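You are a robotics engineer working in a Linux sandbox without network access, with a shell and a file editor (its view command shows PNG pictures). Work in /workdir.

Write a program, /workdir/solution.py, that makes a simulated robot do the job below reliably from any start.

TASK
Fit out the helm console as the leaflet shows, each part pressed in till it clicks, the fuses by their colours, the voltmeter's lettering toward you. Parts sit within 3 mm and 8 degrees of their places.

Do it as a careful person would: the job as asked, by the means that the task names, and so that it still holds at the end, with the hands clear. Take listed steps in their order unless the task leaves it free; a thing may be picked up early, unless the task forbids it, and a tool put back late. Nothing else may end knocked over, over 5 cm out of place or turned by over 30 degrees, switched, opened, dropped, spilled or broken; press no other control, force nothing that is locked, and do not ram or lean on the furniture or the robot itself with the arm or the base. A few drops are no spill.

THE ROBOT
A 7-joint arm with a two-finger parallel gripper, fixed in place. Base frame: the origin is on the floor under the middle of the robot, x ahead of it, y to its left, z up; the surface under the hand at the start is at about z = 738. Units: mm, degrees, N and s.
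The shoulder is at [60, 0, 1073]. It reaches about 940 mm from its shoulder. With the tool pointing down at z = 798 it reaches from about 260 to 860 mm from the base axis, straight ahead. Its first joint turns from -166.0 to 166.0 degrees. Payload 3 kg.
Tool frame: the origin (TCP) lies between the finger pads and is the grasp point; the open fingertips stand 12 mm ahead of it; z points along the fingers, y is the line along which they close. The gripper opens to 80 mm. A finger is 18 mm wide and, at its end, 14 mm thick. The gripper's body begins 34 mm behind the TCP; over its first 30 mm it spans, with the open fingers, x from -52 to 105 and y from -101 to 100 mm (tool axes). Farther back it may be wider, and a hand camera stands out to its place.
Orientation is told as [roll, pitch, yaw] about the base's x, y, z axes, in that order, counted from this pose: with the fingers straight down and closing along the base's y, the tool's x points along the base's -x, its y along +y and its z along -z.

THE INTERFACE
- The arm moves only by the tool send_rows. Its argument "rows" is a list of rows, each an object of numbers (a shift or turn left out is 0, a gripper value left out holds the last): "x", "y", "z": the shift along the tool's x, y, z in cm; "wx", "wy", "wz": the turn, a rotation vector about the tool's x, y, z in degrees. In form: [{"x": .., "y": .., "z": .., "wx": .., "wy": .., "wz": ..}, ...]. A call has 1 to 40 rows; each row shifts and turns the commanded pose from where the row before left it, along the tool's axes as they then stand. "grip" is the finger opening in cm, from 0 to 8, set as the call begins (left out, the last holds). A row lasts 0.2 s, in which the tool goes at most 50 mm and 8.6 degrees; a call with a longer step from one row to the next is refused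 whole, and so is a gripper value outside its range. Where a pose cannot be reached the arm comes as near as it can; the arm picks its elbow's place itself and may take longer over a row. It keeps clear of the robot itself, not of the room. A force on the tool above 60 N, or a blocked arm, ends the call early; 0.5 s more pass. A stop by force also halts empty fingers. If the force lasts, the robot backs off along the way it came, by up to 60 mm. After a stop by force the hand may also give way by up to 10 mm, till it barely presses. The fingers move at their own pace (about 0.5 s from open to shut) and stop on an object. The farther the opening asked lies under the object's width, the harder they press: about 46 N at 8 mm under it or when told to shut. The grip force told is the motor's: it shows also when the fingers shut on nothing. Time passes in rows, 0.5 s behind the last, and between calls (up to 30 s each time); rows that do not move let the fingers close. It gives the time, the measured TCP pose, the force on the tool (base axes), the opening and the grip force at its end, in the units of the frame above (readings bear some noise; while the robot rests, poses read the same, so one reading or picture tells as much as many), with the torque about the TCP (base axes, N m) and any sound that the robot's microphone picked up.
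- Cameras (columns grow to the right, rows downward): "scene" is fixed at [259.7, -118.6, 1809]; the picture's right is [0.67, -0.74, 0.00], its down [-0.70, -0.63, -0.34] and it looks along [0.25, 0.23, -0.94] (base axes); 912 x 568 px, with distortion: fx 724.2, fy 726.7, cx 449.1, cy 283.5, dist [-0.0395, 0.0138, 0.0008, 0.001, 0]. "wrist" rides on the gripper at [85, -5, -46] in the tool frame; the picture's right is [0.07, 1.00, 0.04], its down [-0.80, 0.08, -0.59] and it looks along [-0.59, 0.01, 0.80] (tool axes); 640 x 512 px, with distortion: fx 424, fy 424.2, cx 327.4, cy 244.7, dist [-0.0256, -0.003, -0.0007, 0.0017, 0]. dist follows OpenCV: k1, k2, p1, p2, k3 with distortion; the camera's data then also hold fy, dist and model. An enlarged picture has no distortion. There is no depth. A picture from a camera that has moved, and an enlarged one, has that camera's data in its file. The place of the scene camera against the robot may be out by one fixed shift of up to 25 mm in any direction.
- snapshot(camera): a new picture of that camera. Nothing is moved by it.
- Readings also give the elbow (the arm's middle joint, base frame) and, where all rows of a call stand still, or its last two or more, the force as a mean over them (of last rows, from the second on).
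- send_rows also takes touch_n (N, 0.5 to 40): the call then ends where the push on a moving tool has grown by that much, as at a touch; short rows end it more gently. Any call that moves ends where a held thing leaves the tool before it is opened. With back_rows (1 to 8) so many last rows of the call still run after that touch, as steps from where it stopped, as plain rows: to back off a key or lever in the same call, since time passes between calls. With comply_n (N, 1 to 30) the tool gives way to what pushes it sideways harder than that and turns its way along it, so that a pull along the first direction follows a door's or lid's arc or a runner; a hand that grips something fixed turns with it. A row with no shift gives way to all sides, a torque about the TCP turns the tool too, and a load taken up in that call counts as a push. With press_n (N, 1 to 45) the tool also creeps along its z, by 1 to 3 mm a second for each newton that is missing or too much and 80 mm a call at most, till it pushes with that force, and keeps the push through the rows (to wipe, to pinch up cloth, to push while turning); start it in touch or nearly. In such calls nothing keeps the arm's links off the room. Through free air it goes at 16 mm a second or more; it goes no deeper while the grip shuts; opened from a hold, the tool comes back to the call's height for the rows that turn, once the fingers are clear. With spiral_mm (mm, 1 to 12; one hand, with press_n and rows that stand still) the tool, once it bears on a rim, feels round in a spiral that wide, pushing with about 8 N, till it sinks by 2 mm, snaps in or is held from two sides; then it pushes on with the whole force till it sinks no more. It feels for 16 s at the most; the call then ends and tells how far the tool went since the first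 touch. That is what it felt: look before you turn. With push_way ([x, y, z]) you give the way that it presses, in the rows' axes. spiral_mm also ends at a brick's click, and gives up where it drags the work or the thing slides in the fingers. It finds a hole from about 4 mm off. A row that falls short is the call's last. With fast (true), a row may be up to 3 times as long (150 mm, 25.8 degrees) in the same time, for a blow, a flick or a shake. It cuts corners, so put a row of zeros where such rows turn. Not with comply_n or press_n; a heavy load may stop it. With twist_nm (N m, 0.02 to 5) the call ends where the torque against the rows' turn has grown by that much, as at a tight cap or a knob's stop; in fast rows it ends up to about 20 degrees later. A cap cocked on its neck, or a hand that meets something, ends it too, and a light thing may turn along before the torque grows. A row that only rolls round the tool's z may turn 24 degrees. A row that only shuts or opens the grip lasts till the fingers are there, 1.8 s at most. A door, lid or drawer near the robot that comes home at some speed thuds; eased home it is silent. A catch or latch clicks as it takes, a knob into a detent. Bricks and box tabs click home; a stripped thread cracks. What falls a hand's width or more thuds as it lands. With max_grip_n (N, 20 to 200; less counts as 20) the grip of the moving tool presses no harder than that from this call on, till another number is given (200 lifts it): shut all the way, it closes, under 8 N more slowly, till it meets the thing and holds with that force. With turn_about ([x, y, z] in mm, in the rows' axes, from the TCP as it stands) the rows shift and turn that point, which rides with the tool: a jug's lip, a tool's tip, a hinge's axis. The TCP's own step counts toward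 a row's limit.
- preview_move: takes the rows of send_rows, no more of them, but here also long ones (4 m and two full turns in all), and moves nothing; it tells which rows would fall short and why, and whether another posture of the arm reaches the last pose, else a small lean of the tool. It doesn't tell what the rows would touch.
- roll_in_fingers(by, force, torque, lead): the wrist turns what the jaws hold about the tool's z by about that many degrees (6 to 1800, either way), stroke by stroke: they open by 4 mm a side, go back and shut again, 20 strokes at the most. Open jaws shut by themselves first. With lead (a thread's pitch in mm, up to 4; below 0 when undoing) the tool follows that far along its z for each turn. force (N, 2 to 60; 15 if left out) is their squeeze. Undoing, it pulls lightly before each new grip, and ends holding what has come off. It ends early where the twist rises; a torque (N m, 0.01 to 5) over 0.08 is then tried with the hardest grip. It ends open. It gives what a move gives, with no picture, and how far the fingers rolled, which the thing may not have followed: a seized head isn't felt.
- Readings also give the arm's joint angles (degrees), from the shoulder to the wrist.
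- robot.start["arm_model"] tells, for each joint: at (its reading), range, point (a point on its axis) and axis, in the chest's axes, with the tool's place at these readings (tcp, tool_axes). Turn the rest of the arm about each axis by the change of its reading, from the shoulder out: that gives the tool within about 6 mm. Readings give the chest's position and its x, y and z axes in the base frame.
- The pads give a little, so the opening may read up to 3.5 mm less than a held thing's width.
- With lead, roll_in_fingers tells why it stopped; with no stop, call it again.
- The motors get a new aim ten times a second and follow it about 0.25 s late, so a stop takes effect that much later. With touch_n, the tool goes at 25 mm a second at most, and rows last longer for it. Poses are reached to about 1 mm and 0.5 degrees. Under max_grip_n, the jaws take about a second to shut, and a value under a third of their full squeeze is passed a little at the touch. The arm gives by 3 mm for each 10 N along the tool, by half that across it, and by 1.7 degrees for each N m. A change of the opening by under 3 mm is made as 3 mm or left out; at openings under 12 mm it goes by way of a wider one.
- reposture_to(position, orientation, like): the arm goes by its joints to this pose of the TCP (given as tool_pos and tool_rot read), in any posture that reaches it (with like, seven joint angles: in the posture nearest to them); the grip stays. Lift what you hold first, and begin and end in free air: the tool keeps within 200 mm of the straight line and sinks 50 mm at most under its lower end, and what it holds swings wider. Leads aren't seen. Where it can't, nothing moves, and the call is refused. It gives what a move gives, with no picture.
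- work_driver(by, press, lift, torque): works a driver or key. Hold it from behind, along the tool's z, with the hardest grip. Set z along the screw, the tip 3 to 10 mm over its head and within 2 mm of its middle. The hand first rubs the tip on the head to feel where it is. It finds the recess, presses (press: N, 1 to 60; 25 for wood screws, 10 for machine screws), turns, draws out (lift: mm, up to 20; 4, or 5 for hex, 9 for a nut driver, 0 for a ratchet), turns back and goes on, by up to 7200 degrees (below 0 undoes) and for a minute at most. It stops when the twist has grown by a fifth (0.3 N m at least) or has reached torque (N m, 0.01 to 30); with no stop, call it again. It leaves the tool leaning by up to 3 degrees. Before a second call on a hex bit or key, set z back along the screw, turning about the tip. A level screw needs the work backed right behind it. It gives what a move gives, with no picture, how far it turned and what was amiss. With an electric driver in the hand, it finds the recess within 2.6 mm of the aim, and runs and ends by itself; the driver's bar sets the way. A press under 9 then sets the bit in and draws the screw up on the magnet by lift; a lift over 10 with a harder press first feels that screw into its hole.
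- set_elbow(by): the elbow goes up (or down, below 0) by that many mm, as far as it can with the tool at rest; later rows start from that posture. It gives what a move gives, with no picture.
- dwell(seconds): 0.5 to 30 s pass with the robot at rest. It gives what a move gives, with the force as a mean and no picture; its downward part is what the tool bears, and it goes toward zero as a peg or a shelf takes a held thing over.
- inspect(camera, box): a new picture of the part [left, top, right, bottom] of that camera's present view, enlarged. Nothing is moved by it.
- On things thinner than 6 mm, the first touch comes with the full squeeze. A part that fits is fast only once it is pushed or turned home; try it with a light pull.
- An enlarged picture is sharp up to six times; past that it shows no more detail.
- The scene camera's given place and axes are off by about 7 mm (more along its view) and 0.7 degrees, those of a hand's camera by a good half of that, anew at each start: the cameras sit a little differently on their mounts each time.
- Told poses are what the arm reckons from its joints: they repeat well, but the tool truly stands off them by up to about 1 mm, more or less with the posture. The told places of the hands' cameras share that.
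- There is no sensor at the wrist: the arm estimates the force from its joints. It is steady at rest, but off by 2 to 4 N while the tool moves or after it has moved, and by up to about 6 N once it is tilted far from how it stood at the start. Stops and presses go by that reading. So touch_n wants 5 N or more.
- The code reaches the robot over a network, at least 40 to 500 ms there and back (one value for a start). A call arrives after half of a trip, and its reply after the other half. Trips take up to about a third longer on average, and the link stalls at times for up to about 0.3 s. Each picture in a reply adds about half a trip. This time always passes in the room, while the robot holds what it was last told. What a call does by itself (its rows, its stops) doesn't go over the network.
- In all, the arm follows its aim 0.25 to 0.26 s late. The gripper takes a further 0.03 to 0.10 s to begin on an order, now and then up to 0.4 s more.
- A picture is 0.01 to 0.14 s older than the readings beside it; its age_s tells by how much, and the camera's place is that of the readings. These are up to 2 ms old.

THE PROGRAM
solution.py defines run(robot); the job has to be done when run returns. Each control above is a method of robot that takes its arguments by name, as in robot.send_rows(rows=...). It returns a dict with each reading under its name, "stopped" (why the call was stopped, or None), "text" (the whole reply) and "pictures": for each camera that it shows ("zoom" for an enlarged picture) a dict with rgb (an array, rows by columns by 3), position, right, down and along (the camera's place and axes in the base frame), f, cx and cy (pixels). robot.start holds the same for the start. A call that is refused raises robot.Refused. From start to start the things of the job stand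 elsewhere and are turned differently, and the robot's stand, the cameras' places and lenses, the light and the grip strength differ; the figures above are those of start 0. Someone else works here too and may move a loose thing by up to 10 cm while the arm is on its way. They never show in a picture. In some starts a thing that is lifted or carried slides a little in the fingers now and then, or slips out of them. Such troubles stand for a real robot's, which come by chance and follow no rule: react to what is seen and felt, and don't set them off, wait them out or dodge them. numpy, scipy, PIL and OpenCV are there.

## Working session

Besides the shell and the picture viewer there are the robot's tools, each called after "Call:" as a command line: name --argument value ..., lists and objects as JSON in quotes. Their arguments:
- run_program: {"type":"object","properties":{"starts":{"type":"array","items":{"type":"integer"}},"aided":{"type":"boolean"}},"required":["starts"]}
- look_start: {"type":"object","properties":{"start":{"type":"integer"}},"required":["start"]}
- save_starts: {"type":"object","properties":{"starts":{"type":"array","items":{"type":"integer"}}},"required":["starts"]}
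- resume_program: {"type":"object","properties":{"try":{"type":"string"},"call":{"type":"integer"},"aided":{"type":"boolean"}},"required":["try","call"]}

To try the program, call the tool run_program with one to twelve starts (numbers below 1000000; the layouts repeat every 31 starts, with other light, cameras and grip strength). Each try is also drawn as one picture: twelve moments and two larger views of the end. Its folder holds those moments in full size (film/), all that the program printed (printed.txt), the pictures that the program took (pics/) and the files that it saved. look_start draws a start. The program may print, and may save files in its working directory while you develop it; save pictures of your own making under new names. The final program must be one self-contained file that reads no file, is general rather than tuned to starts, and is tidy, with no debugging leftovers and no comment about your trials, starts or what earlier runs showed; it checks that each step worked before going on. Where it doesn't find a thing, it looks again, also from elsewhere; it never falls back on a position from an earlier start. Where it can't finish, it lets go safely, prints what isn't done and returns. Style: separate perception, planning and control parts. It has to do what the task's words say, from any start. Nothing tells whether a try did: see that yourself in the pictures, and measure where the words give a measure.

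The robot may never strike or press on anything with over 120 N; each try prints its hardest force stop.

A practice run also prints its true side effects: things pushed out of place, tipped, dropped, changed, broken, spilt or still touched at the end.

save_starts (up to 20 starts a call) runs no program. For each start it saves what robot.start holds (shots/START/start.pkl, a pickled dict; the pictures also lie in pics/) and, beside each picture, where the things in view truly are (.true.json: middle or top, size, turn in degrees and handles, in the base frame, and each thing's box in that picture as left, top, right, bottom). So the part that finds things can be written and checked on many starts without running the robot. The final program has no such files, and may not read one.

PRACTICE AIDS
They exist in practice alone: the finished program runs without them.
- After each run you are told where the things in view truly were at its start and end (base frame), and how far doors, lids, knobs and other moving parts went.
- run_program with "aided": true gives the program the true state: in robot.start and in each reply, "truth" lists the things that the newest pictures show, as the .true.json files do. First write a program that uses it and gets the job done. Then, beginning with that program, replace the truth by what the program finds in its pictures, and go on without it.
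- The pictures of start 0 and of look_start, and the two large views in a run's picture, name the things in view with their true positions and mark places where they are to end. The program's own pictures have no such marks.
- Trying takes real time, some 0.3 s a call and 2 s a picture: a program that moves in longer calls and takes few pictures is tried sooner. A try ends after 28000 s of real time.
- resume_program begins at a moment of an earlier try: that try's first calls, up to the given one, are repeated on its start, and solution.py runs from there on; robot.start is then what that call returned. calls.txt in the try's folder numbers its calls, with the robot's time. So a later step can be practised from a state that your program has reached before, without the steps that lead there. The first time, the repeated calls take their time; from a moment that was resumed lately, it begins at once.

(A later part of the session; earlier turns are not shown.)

```bash
cd /workdir && cat src/g_arm.py src/h_job.py
```

```text
from e_planning import *  # BUILD-DROP


# ======================================================================================
# Control: the arm and its camera
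# ======================================================================================

STEP = 5


class Setback(Exception):
    """A step did not work; the job looks again and tries anew."""


class Arm:
    """The robot's controls, in terms of poses."""

    def __init__(self, robot):
        self.robot = robot
        self.model = ArmModel(robot.start)
        self.clicks = 0
        self.held, self.held_gap = None, 0.0        # the held part's pose is in tool axes
        self._read(robot.start)
        self.aim = self.pose                        # the commanded pose
        self.lens = View(robot.start['pictures']['wrist'])
        self.told_camera = inverse(self.pose) @ self.lens.told
        self.mount = np.eye(4)

    def _read(self, reply):
        self.reply, self.pose = reply, reading_pose(reply)
        self.joints, self.gap = np.array(reply['joint angles']), reply['finger_gap']
        self.force = np.array(reply['force'])
        self.clicks += any(sound in str(reply.get('heard')) for sound in ('click', 'snap'))
        return reply

    def move(self, target, stride=20, **options):
        """Moves the commanded pose straight to a target; tells whether it got there."""
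        six, (distance, angle) = difference(self.aim, target), apart(self.aim, target)
        count = int(np.clip(np.ceil(max(distance / stride, angle / 6)), 1, 40))
        rows = []
        for k in range(count):
            axes = nudged(self.aim, six * k / count)[:3, :3]
            row = np.hstack([six[:3] @ axes / 10, six[3:] @ axes]) / count
            rows.append(dict(zip(('x', 'y', 'z', 'wx', 'wy', 'wz'), row.tolist())))
        stopped = self._read(self.robot.send_rows(rows=rows, **options))['stopped']
        if not stopped:
            self.aim = target
        elif "row's line" in stopped:
            got = difference(self.aim, self.pose)[:3] @ unit(six[:3])
            self.aim = nudged(self.aim, six * got / max(distance, 0.1))
        else:
            self.aim = self.pose
        return not stopped

    def rise(self, height, stride=20, **options):
        return self.move(shift(0, 0, height) @ self.aim, stride, **options)

    def grip(self, gap, force=200):
        self._read(self.robot.send_rows(rows=[{'z': 0}] * 2, max_grip_n=force,
                                        grip=float(np.clip(gap, 0, FULL_GAP)) / 10))

    def push(self, force, lowest):
        """Pushes straight down till something clicks, the force is reached or the tool is at a
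        height, and eases off again; tells whether it clicked.

        The aim is led aside by as much as the arm will bend, so that the push stays straight.
        """
        clicks, start, give = self.clicks, self.aim, self.model.give(self.joints, Z)
        offset, bias = start[2, 3] - self.pose[2, 3], np.clip(self.force[2], -3, 3)

        def aim(load):
            return nudged(shift(0, 0, self.pose[2, 3] + offset - start[2, 3]) @ start, -load * give)

        load = 0.0
        while self.clicks == clicks and load < force and self.pose[2, 3] > lowest:
            load = min(force, max(load + 2, self.force[2] - bias + STEP))
            if not self.move(aim(load), 0.8):
                break
        self.move(aim(0), 1.5)
        return self.clicks > clicks

    def hold(self, thing):
        self.held, self.held_gap = thing, self.gap

    def holds(self):
        return self.held is not None and self.gap > max(0.7, self.held_gap - 2.5)

    def release(self, gap):
        self.held = None
        self.grip(gap)

    def load(self):
        """Points of the held part, in tool axes."""
        if not self.held:
            return np.zeros((0, 3))
        low, high = self.held.shape.low, self.held.shape.high
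        return apply(self.held.pose, skin(*(rectangle(*(high - low)[:2], z) for z in (low[2], high[2])), 15))

    def swing(self, goal):
        """Goes to a posture by the joints, in pieces that stay near a straight line."""
        poses = self.model.tool_poses(np.linspace(self.joints, goal, 9))
        path = poses[:, :3, 3]
        bulge = np.linalg.norm(path - np.linspace(path[0], path[-1], 9), axis=1).max()
        if bulge > 120 or path[:, 2].min() < min(path[0, 2], path[-1, 2]) - 30:
            self.swing((self.joints + goal) / 2)
            self.swing(goal)
        elif np.abs(goal - self.joints).max() > 0.3:
            angles = Rotation.from_matrix((poses[-1] @ TOOL_DOWN)[:3, :3]).as_euler('xyz', True)
            reply = self._read(self.robot.reposture_to(
                position=path[-1].tolist(), orientation=angles.tolist(), like=goal.tolist()))
            self.aim = self.pose if reply['stopped'] else poses[-1]
            if reply['stopped']:
                raise Setback(f"the arm stopped on its way: {reply['stopped']}")

    @property
    def camera(self):
        """The hand camera's pose in tool axes."""
        return self.told_camera @ self.mount

    def look(self, at=None, radius=0, past_load=True):
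        """A picture from the hand's camera: the whole, or enlarged about a point."""
        fingers = [(finger_shape(self.gap), self.pose)]
        if self.held and past_load:
            fingers.append((Shape([self.load() + 2 * unit(self.load() - self.held.middle)]), self.pose))
        if at is None:
            picture = self.robot.snapshot(camera='wrist')['pictures']['wrist']
            return View(picture, self.mount, fingers)
        self.lens.pose, size = self.pose @ self.camera, self.lens.size
        half = size / 2 * np.clip(2 * radius * self.lens.pixels_per_mm(at) / size[1], 1 / 6, 1)
        middle = np.clip(self.lens.project(at), half, size - half)
        box = np.hstack([middle - half, middle + half]).round().tolist()
        picture = self.robot.inspect(camera='wrist', box=box)['pictures']['zoom']
        return View(picture, self.mount, fingers)
from g_arm import *  # BUILD-DROP
from f_grasps import *  # BUILD-DROP


# ======================================================================================
# Control: looking over the bench
# ======================================================================================

class Scout:
    """Carries the camera about, to measure the console and the room and to find the parts."""

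    def __init__(self, arm):
        self.arm, self.bench, self.first_guess = arm, None, None

    def motion(self):
        return Motion(self.arm.model, Obstacles.of(self.bench) if self.bench else self.first_guess)

    def travel(self, posture):
        """Goes to a posture by a clear route; tells whether there was one."""
        route = self.motion().route(self.arm.joints, posture, self.arm.gap, self.arm.load())
        for stop in route or ():
            self.arm.swing(stop)
        return route is not None

    def look(self, eye, target, spin=0.0):
        """A picture of a target from as near a wanted place as the arm gets, or None."""
        postures = self.motion().viewpoints(self.arm.camera, target, np.linalg.norm(eye - target),
                                            eye - target, spin)
        return self.arm.look() if any(map(self.travel, itertools.islice(postures, 4))) else None

    def stand_back(self, bearing, table_z):
        """Holds the hand high and near the robot, with the camera facing a bearing."""
        tool = (shift(self.arm.model.shoulder[:2], table_z + 430) @ turn(Z, bearing)
                @ shift(400, 0, 0) @ turn(Y, 12) @ TOOL_DOWN)
        for posture in self.arm.model.postures(tool)[:1]:
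            self.arm.swing(posture)

    def seek_console(self):
        scene, shoulder = View(self.arm.robot.start['pictures']['scene']), self.arm.model.shoulder
        aim = heading(scene.on_level(scene.centre, ROUGH_TABLE_Z) - shoulder)
        self.stand_back(heading(self.arm.pose[:3, 3] - shoulder), ROUGH_TABLE_Z)
        for side in (0, 20, -20, 45):
            self.stand_back(aim + side, ROUGH_TABLE_Z)
            found = find_console(self.arm.look(), ROUGH_TABLE_Z)
            if found:
                return found
        raise Setback('the console was not found')

    def measure_bench(self):
        """Finds the console, calibrates the camera on it and measures the room."""
        console, scale = self.seek_console()
        self.first_guess = Obstacles(console[2, 3] - PANEL[2], [
            box_around(CONSOLE.points * scale, console),
            box_around(block(700, 300, -PANEL[2], 220, (0, 340)), console)])

        def pictures(*wanted):
            views = [self.look(apply(console, eye), apply(console, target), spin)
                     for eye, target, spin in wanted]
            return [view for view in views if view]

        views = pictures(((0, -40, 400), (0, 0, 0), 0), ((-40, -40, 330), (0, 0, 0), -80),
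                         ((-70, -70, 190), (-20, 0, 0), -35), ((70, -70, 190), (20, 0, 0), 35),
                         ((40, -40, 330), (0, 0, 0), 80))
        console, scale, self.arm.mount, agreement = calibrate(views, console, scale, self.arm.mount,
                                                              (8, 6, 4, 3, 2, 1, 1))
        if agreement < 0.5:
            raise Setback('the console could not be measured')
        views += pictures(((60, -120, 420), (380, 0, -40), 0), ((0, -120, 400), (0, 260, 20), 0),
                          ((-60, -120, 420), (-420, 0, -40), 0))
        self.bench = Bench(console, scale, views)

    def scan(self, point, height=400, aside=(0, 0)):
        """Looks down on a point of the table and takes note of what lies there."""
        target = np.array([*point[:2], self.bench.table_z])
        view = self.look(target + (*aside, height), target)
        if view:
            self.bench.update(view, self.arm.look)

    def survey(self, enough=lambda: False, height=400, aside=(0, 0)):
        """Scans the table patch by patch, till enough has been found."""
        room, spacing = self.bench.room, 0.7 * height
        low, high = room.low + spacing / 2, room.high - (spacing / 2, 270)
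        xs, ys = (np.linspace(a, b, round((b - a) / spacing) + 1) for a, b in zip(low, high))
        for column, x in enumerate(xs):
            for y in ys[::-1 if column % 2 else 1]:
                if not enough():
                    self.scan(apply(self.bench.table, (x, y, 0)), height, aside)


# ======================================================================================
# Control: taking, carrying and pressing in one part
# ======================================================================================

class Fitter:
    """Carries out the planner's carries, checking each step by eye and by feel."""

    def __init__(self, arm, scout):
        self.arm, self.scout, self.bench = arm, scout, scout.bench

    def go(self, posture):
        if not self.scout.travel(posture):
            raise Setback('no clear way was found')

    def back_out(self):
        self.arm.move(shift(PICK_HOVER * way_out(self.arm.aim)) @ self.arm.aim)

    def take(self, carry, seat):
        arm, bench, thing, grasp = self.arm, self.bench, carry.thing, carry.grasp
        arm.grip(carry.pick.opening)
        self.go(carry.pick.posture)
        bench.update(arm.look(), arm.look)
        if thing not in bench.loose or not bench.confirm(thing, arm.look):
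            raise Setback('the part is not where it was seen')
        stop = CarryPlanner(arm.model, bench, thing, seat).on_table(thing.pose, grasp)
        if not stop:
            raise Setback('there is no room for the hand')
        arm.grip(stop.opening)
        tool, pose = thing.pose @ grasp.tool, thing.pose
        near = shift(0, 0, 3 * grasp.on_table) @ tool
        if arm.move(shift(25 * way_out(tool)) @ near, 5, touch_n=8):
            arm.move(near, 3, touch_n=7)
        if apart(arm.pose, near)[0] > 2.5:
            self.back_out()
            raise Setback('the fingers met something')
        if not bench.confirm(thing, arm.look) or apart(thing.pose, pose)[0] > 3:
            self.back_out()
            raise Setback('the part has moved')
        if grasp.on_table:
            arm.rise(-10, 1, touch_n=6)
            pose = shift(0, 0, arm.pose[2, 3] - tool[2, 3]) @ pose
        arm.grip(0, 22 if thing.kind.soft else 200)
        if not (-8 if thing.kind.soft else -4) < arm.gap - grasp.width < 1.5:
            arm.grip(stop.opening)
            self.back_out()
            raise Setback('the grasp missed')
        error = difference(np.eye(4), inverse(arm.pose) @ pose @ grasp.tool) * (1, 0, 1, 0, 1, 0)
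        bench.loose.remove(thing)
        arm.hold(replace(thing, pose=twist(error) @ inverse(grasp.tool), holder=None))
        self.check_hold()
        arm.rise(10, 5)
        arm.move(shift(PICK_HOVER * way_out(tool)) @ tool)

    def check_hold(self):
        """Sees how the part lies in the fingers now."""
        arm, held = self.arm, self.arm.held
        if not arm.holds():
            raise Setback('the part slipped out of the fingers')
        view = arm.look(apply(arm.pose, held.middle), held.shape.radius + 3, past_load=False)
        pose, agreement = fit_in_hand(view, held.shape, arm.pose @ held.pose, arm.pose)
        if agreement > 0.4:
            held.pose = inverse(arm.pose) @ pose

    def set_down(self, carry):
        arm, bench, held, pose = self.arm, self.bench, self.arm.held, carry.place.pose
        self.go(carry.place.posture)
        bench.update(arm.look(), arm.look)
        self.check_hold()
        tool = pose @ inverse(held.pose)
        arm.move(shift(0, 0, 10) @ tool)
        arm.move(shift(0, 0, -6) @ tool, 1.5, touch_n=6)
        bench.add(replace(held, pose=pose))
        arm.release(carry.place.opening)
        self.back_out()

    def sight_console(self):
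        """The console's pose as the camera sees it from here, which cancels the arm's error."""
        view, bench = self.arm.look(), self.bench
        view.blockers += [(thing.shape, thing.pose) for thing in bench.fitted]
        pose, agreement = fit_pose(view, bench.shape, bench.console, (1, 1, 0.7, 0.1, 0.1, 0.2),
                                   (2.5, 1.5, 1, 0.7), count=1500, pivot=self.arm.pose[:3, 3])
        return pose if agreement > 0.4 else bench.console

    def insert(self, carry, seat):
        """Sets the held part into its seat; tells whether it clicked."""
        arm, bench, held, kind = self.arm, self.bench, self.arm.held, seat.kind
        self.go(carry.place.posture)
        home = self.sight_console() @ inverse(bench.console) @ carry.place.pose
        self.check_hold()
        tool, clicks, proud = home @ inverse(held.pose), arm.clicks, carry.place.proud
        log('HOME', tool[:3, 3], 'entry', round(kind.entry, 1))
        arm.move(shift(0, 0, kind.entry + 8) @ tool)
        arm.move(shift(0, 0, proud - 1) @ tool, 1.5, touch_n=7)
        if arm.clicks == clicks:
            arm.push(15 if proud else 48, tool[2, 3] + proud - 2.5)
        bench.fitted.append(replace(held, pose=carry.place.pose))
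        arm.release(carry.place.opening)
        self.back_out()
        arm.look(home[:3, 3], kind.shape.radius + 12)
        return arm.clicks > clicks

    def press(self, thing):
        """Presses a part home from straight above; tells whether it clicked.

        A part that cannot stand by itself is taken by its sides, which sets it upright; the
        others are pressed with the shut fingertips.
        """
        arm, bench, kind = self.arm, self.bench, thing.kind
        obstacles = Obstacles.of(bench, thing)
        motion, height = Motion(arm.model, obstacles), kind.shape.high[2]
        opening, level = (0, height) if kind.stands else (2 * kind.shape.high[1] + 22, 0.35 * height)
        tools = [thing.pose @ shift(0, 0, level + FINGERTIP) @ turn(Z, yaw) @ TOOL_DOWN
                 for yaw in range(0, 360, 180 if opening else 90)]
        options = [(found[1] + np.abs(found[0] - arm.joints).max() / 200, found[0], tool)
                   for tool in tools if obstacles.hand_gap(tool, opening) > 2
                   and (found := motion.posture(tool, PLACE_HOVER * Z))]
        if not options:
            raise Setback('there is no room to press')
        _, posture, tool = min(options, key=lambda option: option[0])
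        arm.grip(opening)
        self.go(posture)
        tool, clicks = self.sight_console() @ inverse(bench.console) @ tool, arm.clicks
        log('HOME', tool[:3, 3], 'entry', round(kind.entry, 1))
        arm.look(thing.middle, thing.shape.radius + 12)
        arm.move(shift(0, 0, kind.entry + height - level + 6) @ tool)
        if opening:
            arm.move(shift(0, 0, 0.85 * kind.entry) @ tool, 2, touch_n=7)
            arm.grip(0, 20)
            arm.grip(0)
        arm.move(shift(0, 0, -2) @ tool, 1.5, touch_n=7)
        if arm.clicks == clicks:
            arm.push(52, tool[2, 3] - 3)
        if opening:
            arm.grip(opening)
        self.back_out()
        arm.look(thing.middle, thing.shape.radius + 12)
        return arm.clicks > clicks


class Job:
    def __init__(self, robot):
        self.arm = Arm(robot)
        self.scout = Scout(self.arm)
        self.bench = self.fitter = None
        self.done = []

    def prepare(self):
        self.scout.measure_bench()
        self.scout.survey()
        self.bench, self.fitter = self.scout.bench, Fitter(self.arm, self.scout)

    def attempt(self, seat):
        arm, bench, fitter = self.arm, self.bench, self.fitter
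        carries = (CarryPlanner(arm.model, bench, t, seat).plan() for t in bench.parts_for(seat))
        carry = next(filter(None, carries), None)
        if not carry:
            print('no plan', seat)
            return
        try:
            fitter.take(carry, seat)
            if carry.to_seat:
                if not fitter.insert(carry, seat):
                    fitter.press(bench.fitted[-1])
                self.done.append(seat)
            else:
                fitter.set_down(carry)
        except Setback as setback:
            print(seat, setback)
            arm.release(60)
            self.scout.scan(carry.thing.middle)

    def work(self):
        for step in self.bench.steps:
            for seat in step:
                for _ in range(3):
                    if seat not in self.done:
                        self.attempt(seat)


def run(robot):
    job = Job(robot)
    job.prepare()
    job.work()
```

```bash
cd /workdir && ls dev runs && cat dev/trace.py dev/replay.py dev/t34.py dev/build.py && cat dev/rs dev/lg dev/fd.py dev/pic.py
```

```text
dev:
base0.py
build.py
ck.py
console0.pkl
consoles.pkl
dims.py
dims2.py
e1.py
e2.py
e3.py
e4.py
edge0.py
fd.py
inst.pkl
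lg
load.py
mont.py
ortho0.py
pic.py
replay.py
rs
t1.py
t10.py
t11.py
t12.py
t13.py
t14.py
t15.py
t16.py
t17.py
t18.py
t2.py
t20.py
t21.py
t22.py
t23.py
t3.py
t30.py
t31.py
t32.py
t33.py
t34.py
t35.py
t36.py
t37.py
t38.py
t4.py
t5.py
t6.py
t7.py
t8.py
t9.py
trace.py
zooms0.pkl
zooms1.pkl

runs:
003_start0
004_start0
005_start0
006_start0
006_start1
008_start32
009_start0
010_start11
010_start13
010_start16
010_start18
010_start21
010_start23
010_start26
010_start3
011_start0
012_start0
013_start0
014_start3
015_start3
016_start3
017_start3
018_start3
019_start3
020_start124
020_start125
020_start126
020_start127
020_start128
020_start129
020_start130
020_start131
020_start132
020_start133
020_start134
020_start135
021_start136
021_start137
021_start138
021_start139
021_start140
021_start141
021_start142
021_start143
021_start144
021_start145
021_start146
021_start147
022_start148
022_start149
022_start150
022_start151
022_start152
022_start153
022_start154
import time as _time, pickle as _pickle
np.set_printoptions(suppress=True, precision=1, linewidth=170)
_LOG = open('log.txt', 'w')
_STATE = {'pic': 0, 'call': 0}
def log(*a):
    print(f"[{_STATE['call']}]", *a, file=_LOG, flush=True)
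class _Robot:
    def __init__(self, robot):
        self._r, self.start, self.Refused = robot, robot.start, robot.Refused
    def __getattr__(self, name):
        def call(**k):
            r = getattr(self._r, name)(**k)
            _STATE['call'] += 1
            if 'tool_pos' in r:
                extra = {a: b for a, b in r.items() if a not in self.start and a != 'truth' and 'mean' not in a and 'joints allow' not in a and 'stopped in' not in a and 'so far' not in a}
                log('   ', name[:4], {a: round(b, 2) for a, b in k.items() if a in ('touch_n', 'press_n', 'spiral_mm', 'grip', 'comply_n')} or '', np.array(r['tool_pos']), 'F', np.array(r['force']), 'gap', r['finger_gap'], (r['stopped'] or '').split(';')[0].replace('the force on the tool changed by as much as was asked', 'touch'), extra or '')
            return r
        return call
def _wrap(owner, name, after=None, before=None):
    f = owner[name] if isinstance(owner, dict) else getattr(owner, name)
    def g(*a, **k):
        if before: before(*a, **k)
        t = _time.process_time()
        r = f(*a, **k)
        _STATE['dt'] = round(_time.process_time() - t, 1)
        if after: after(r, *a, **k)
        return r
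    owner.__setitem__(name, g) if isinstance(owner, dict) else setattr(owner, name, g)
def _overlay(view, shape, poses, tag):
    im = view.rgb.copy()
    for pose, col in zip(poses, ((255, 0, 255), (0, 255, 0))):
        p = apply(pose, shape.edge_points(*shape.seen_edges(apply(inverse(pose), view.eye), 1500 if shape.radius > 100 else 400))[0])
        for u in view.project(p[view.shows(p)]): cv2.circle(im, (u * 8).round().astype(int), 9, col, -1, cv2.LINE_AA, 3)
    cv2.putText(im, f"{_STATE['call']} {tag}", (5, 28), 0, 1, (255, 255, 0), 2)
    cv2.imwrite(f"dbg_{_STATE['call']:04d}_{tag.split()[0]}.jpg", im[..., ::-1])
def _lean(T): return round(angle_between(T[:3, 2], -Z))
def _plan(r, p):
    log('PLAN', p.seat, apply(inverse(p.bench.console), p.thing.middle), 'up', p.thing.pose[2, :3], r and (r.to_seat, 'w', round(r.grasp.width), 'lean', _lean(r.pick.pose @ r.grasp.tool), _lean(r.place.pose @ r.grasp.tool), 'cost', np.array([r.grasp.cost, r.pick.cost, r.place.cost]), 'proud', round(float(r.place.proud), 1)), _STATE['dt'], 's')
_wrap(CarryPlanner, 'plan', _plan)
def _inhand(r, view, shape, pose, tool):
    log('INHAND', difference(np.eye(4), inverse(tool) @ r[0] @ inverse(pose) @ tool), 'origin', r[0][:3, 3] - pose[:3, 3], round(r[1], 2)); _overlay(view, shape, (pose, r[0]), 'hand %.2f' % r[1])
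_wrap(globals(), 'fit_in_hand', _inhand)
_wrap(Fitter, 'sight_console', lambda r, f: log('CONSOLE', apply(r @ inverse(f.bench.console), f.arm.pose[:3, 3]) - f.arm.pose[:3, 3]))
_wrap(Bench, 'confirm', lambda r, b, t, e: log('CONFIRM', t.kind.name, r, difference(_STATE['p'], t.pose)), lambda b, t, e: _STATE.update(p=t.pose))
_wrap(Bench, 'add', lambda r, b, t: log('ADD', t.colour, t.kind and t.kind.name, apply(inverse(b.console), t.middle), round(t.score, 2), t.shape.high * 2 if not t.kind else t.pose[2, :3]))
for _n in ('take', 'set_down', 'insert', 'press'):
    _wrap(Fitter, _n, lambda r, *a, n=_n: log('END', n, r), lambda *a, n=_n: log('BEGIN', n))
_wrap(Setback, '__init__', lambda r, s, *a: log('SETBACK', *a))
import sys as _sys, types as _types
_home = Job.__module__
_sol = _sys.modules['sol'] = _types.ModuleType('sol')
for _k, _v in list(globals().items()):
    if isinstance(_v, type) and _v.__module__ == _home:
        _v.__module__ = 'sol'; setattr(_sol, _k, _v)
def checkpoint(job, *extra):
    robot, job.arm.robot, lens, reply = job.arm.robot, None, job.arm.lens, job.arm.reply
    job.arm.reply = None; lens.rgb = lens.smooth = None
    _pickle.dump((job, *extra), open(f"ck{_STATE['call']:04d}.pkl", 'wb'))
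    job.arm.robot, job.arm.reply = robot, reply
_wrap(Job, 'attempt', None, lambda job, *a: (_STATE.update(job=job), checkpoint(job)))
_wrap(Fitter, 'insert', None, lambda f, *a: checkpoint(_STATE['job'], *a))
def restore(robot, path):
    job, *extra = _pickle.load(open(path, 'rb'))
    _STATE.update(call=int(path[-8:-4]), job=job)
    job.arm.robot = _Robot(robot)
    if 'tool_pos' in robot.start: job.arm._read(robot.start)
    if not hasattr(job.arm, 'aim'): job.arm.aim = job.arm.pose
    return job, *extra
_run = run
def run(robot):
    _run(_Robot(robot))
    log('cpu', _time.process_time())
from ck import *
def views_of(r, job):
    out=[]
    for f in sorted(glob.glob(r+'/pics/*.png')):
        if 'scene' in f or '/000_' in f: continue
        out.append(f)
    return out
def view_of(f, job, gap=80):
    v=View(load_pic(f),job.arm.mount); v.blockers=[(finger_shape(gap),v.told@inverse(job.arm.told_camera))]; v.name=f
    return v
def job_of(r):
    c=sorted(glob.glob(r+'/ck*.pkl'))
    return pickle.load(open(c[0],'rb'))[0] if c else None
SURVEYS=sorted(glob.glob('/workdir/runs/02[012]_*'))
if __name__=='__main__':
    data={}
    for r in SURVEYS[int(sys.argv[1])::2]:
        job=job_of(r)
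        if not job: continue
        b=job.bench; b.loose=[]; fs=views_of(r,job); rec=[]
        first=next(k for k,f in enumerate(fs) if 'zoom' in f)-1
        it=iter(fs[first:]); calls=[]
        def enlarge(m,rad):
            f=next(it); assert 'zoom' in f,f
            if sys._getframe(1).f_code.co_name=='_examine': calls.append((f,m,rad))
            return view_of(f,job)
        try:
            for f in it:
                assert 'wrist' in f,f
                b.update(view_of(f,job),enlarge)
        except (AssertionError,StopIteration) as e: print(r,'desync',e)
        data[r]=calls; print(r[-3:],len(calls),flush=True)
    pickle.dump(data,open(f'zooms{sys.argv[1]}.pkl','wb'))
from replay import *
for r in [x for x in SURVEYS if len(sys.argv)<3 or x[-3:] in sys.argv[2:]][slice(*eval(sys.argv[1]))]:
    job=job_of(r)
    if not job: continue
    b=job.bench; m=job.arm.model; o=[]; t0=time.time(); q=job.arm.joints
    for st in b.steps:
        for seat in st:
            P=b.parts_for(seat)
            if not P: continue
            th=P[0]; s=seat.kind.name[:3]+':'
            for k in range(3):
                c=CarryPlanner(m,b,th,seat).plan()
                if not c: s+='NONE%s'%apply(inverse(b.console),th.middle)[:2].round(); break
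                mo=Motion(m,Obstacles.of(b,th))
                for g in (c.pick.posture,c.place.posture):
                    if mo.route(q,g,30) is None: s+='NOWAY'
                    q=g
                s+='%d>%d'%(lean(c.pick.pose@c.grasp.tool),lean(c.place.pose@c.grasp.tool))
                if c.to_seat: s+=('p%.0f'%c.place.proud if c.place.proud else '')+('(%.0f,%.0f)'%(c.pick.cost,c.place.cost) if c.pick.cost>2.5 or c.place.cost>4 else ''); break
                s+=','; th.pose=c.place.pose; th.holder=None
            b.loose.remove(th); th.pose=b.console@shift(seat.place); b.fitted.append(th); o.append(s)
    print(r[-3:],round(time.time()-t0),' '.join(o),flush=True)
import sys,glob,re
def build(files,out='/workdir/solution.py'):
    t=''
    for f in files:
        s=''.join(l for l in open(f) if 'BUILD-DROP' not in l)
        t+=('\n\n' if t else '')+s.strip('\n')+'\n'
    open(out,'w').write(t)
if __name__=='__main__':
    build([f for k in sys.argv[1] for f in glob.glob(f'/workdir/src/{k}_*.py')]+sys.argv[2:])
#!/bin/bash
# rs run call : build a solution that resumes the job from a checkpoint
f=$(ls /workdir/runs/$1*/ck$(printf %04d $2).pkl)
cat > /tmp/exp.py <<EOT
def run(robot):
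    job, *extra = restore(robot, '$f')
    job.work()
    log('cpu', _time.process_time())
EOT
cd /workdir; python3 dev/build.py abcdefghi dev/trace.py /tmp/exp.py
#!/bin/bash
# lg run from to : log lines between call numbers
awk -v a=${2:-0} -v b=${3:-99999} '{n=substr($1,2,length($1)-2)+0; if(n>=a&&n<=b)print}' /workdir/runs/$1*/log.txt | sed 's/  */ /g; s/\[ /[/g; s/ \]/]/g; s/stopped in row/@/; s/array//g' | cut -c1-${W:-200}
import sys,re,glob,numpy as np
num=lambda s:np.array([float(x) for x in s.split()])
for f in sorted(glob.glob(f'/workdir/runs/{sys.argv[1]}*/log.txt')):
  home=None
  for l in open(f):
    if 'PLAN' in l: name=' '.join(l.split()[2:4])
    if 'HOME' in l: home=num(re.search(r'HOME \[(.*?)\]',l)[1]); print('\n',l.split()[0],name,end=': '); first=True
    elif 'END' in l or 'SETBACK' in l: home=None
    elif home is not None and 'send' in l:
        m=re.search(r'\[([^\[]*?)\] F \[(.*?)\]',l); p=num(m[1])-home; F=num(m[2])
        if first or p[2]>30: first=False; continue
        print(('g' if 'grip' in l else 't' if 'touch ' in l else '')+'%.1f/%.0f'%(p[2],F[2])+('(%.1f,%.1f|%.0f)'%(p[0],p[1],np.hypot(*F[:2])) if 'touch ' in l or 'heard' in l else '')+(re.search(r"heard': '(.*?)'",l)[1] if 'heard' in l else ''),end=' ')
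print()
import sys,glob
def pic(run,call):
    r=glob.glob(f'/workdir/runs/*{run}')[0] if '_' not in str(run) else glob.glob(f'/workdir/runs/{run}')[0]
    n=0
    for l in open(r+'/calls.txt'):
        w=l.split()
        if w[-1] in('snapshot','inspect'):
            n+=1
            if int(w[0])==int(call): break
    fs=sorted(f for f in glob.glob(r+'/pics/*.png') if '/000_' not in f)
    return fs[n-1]
if __name__=='__main__':
    print(' '.join(pic(*a.split(':')) for a in sys.argv[1:]))
```

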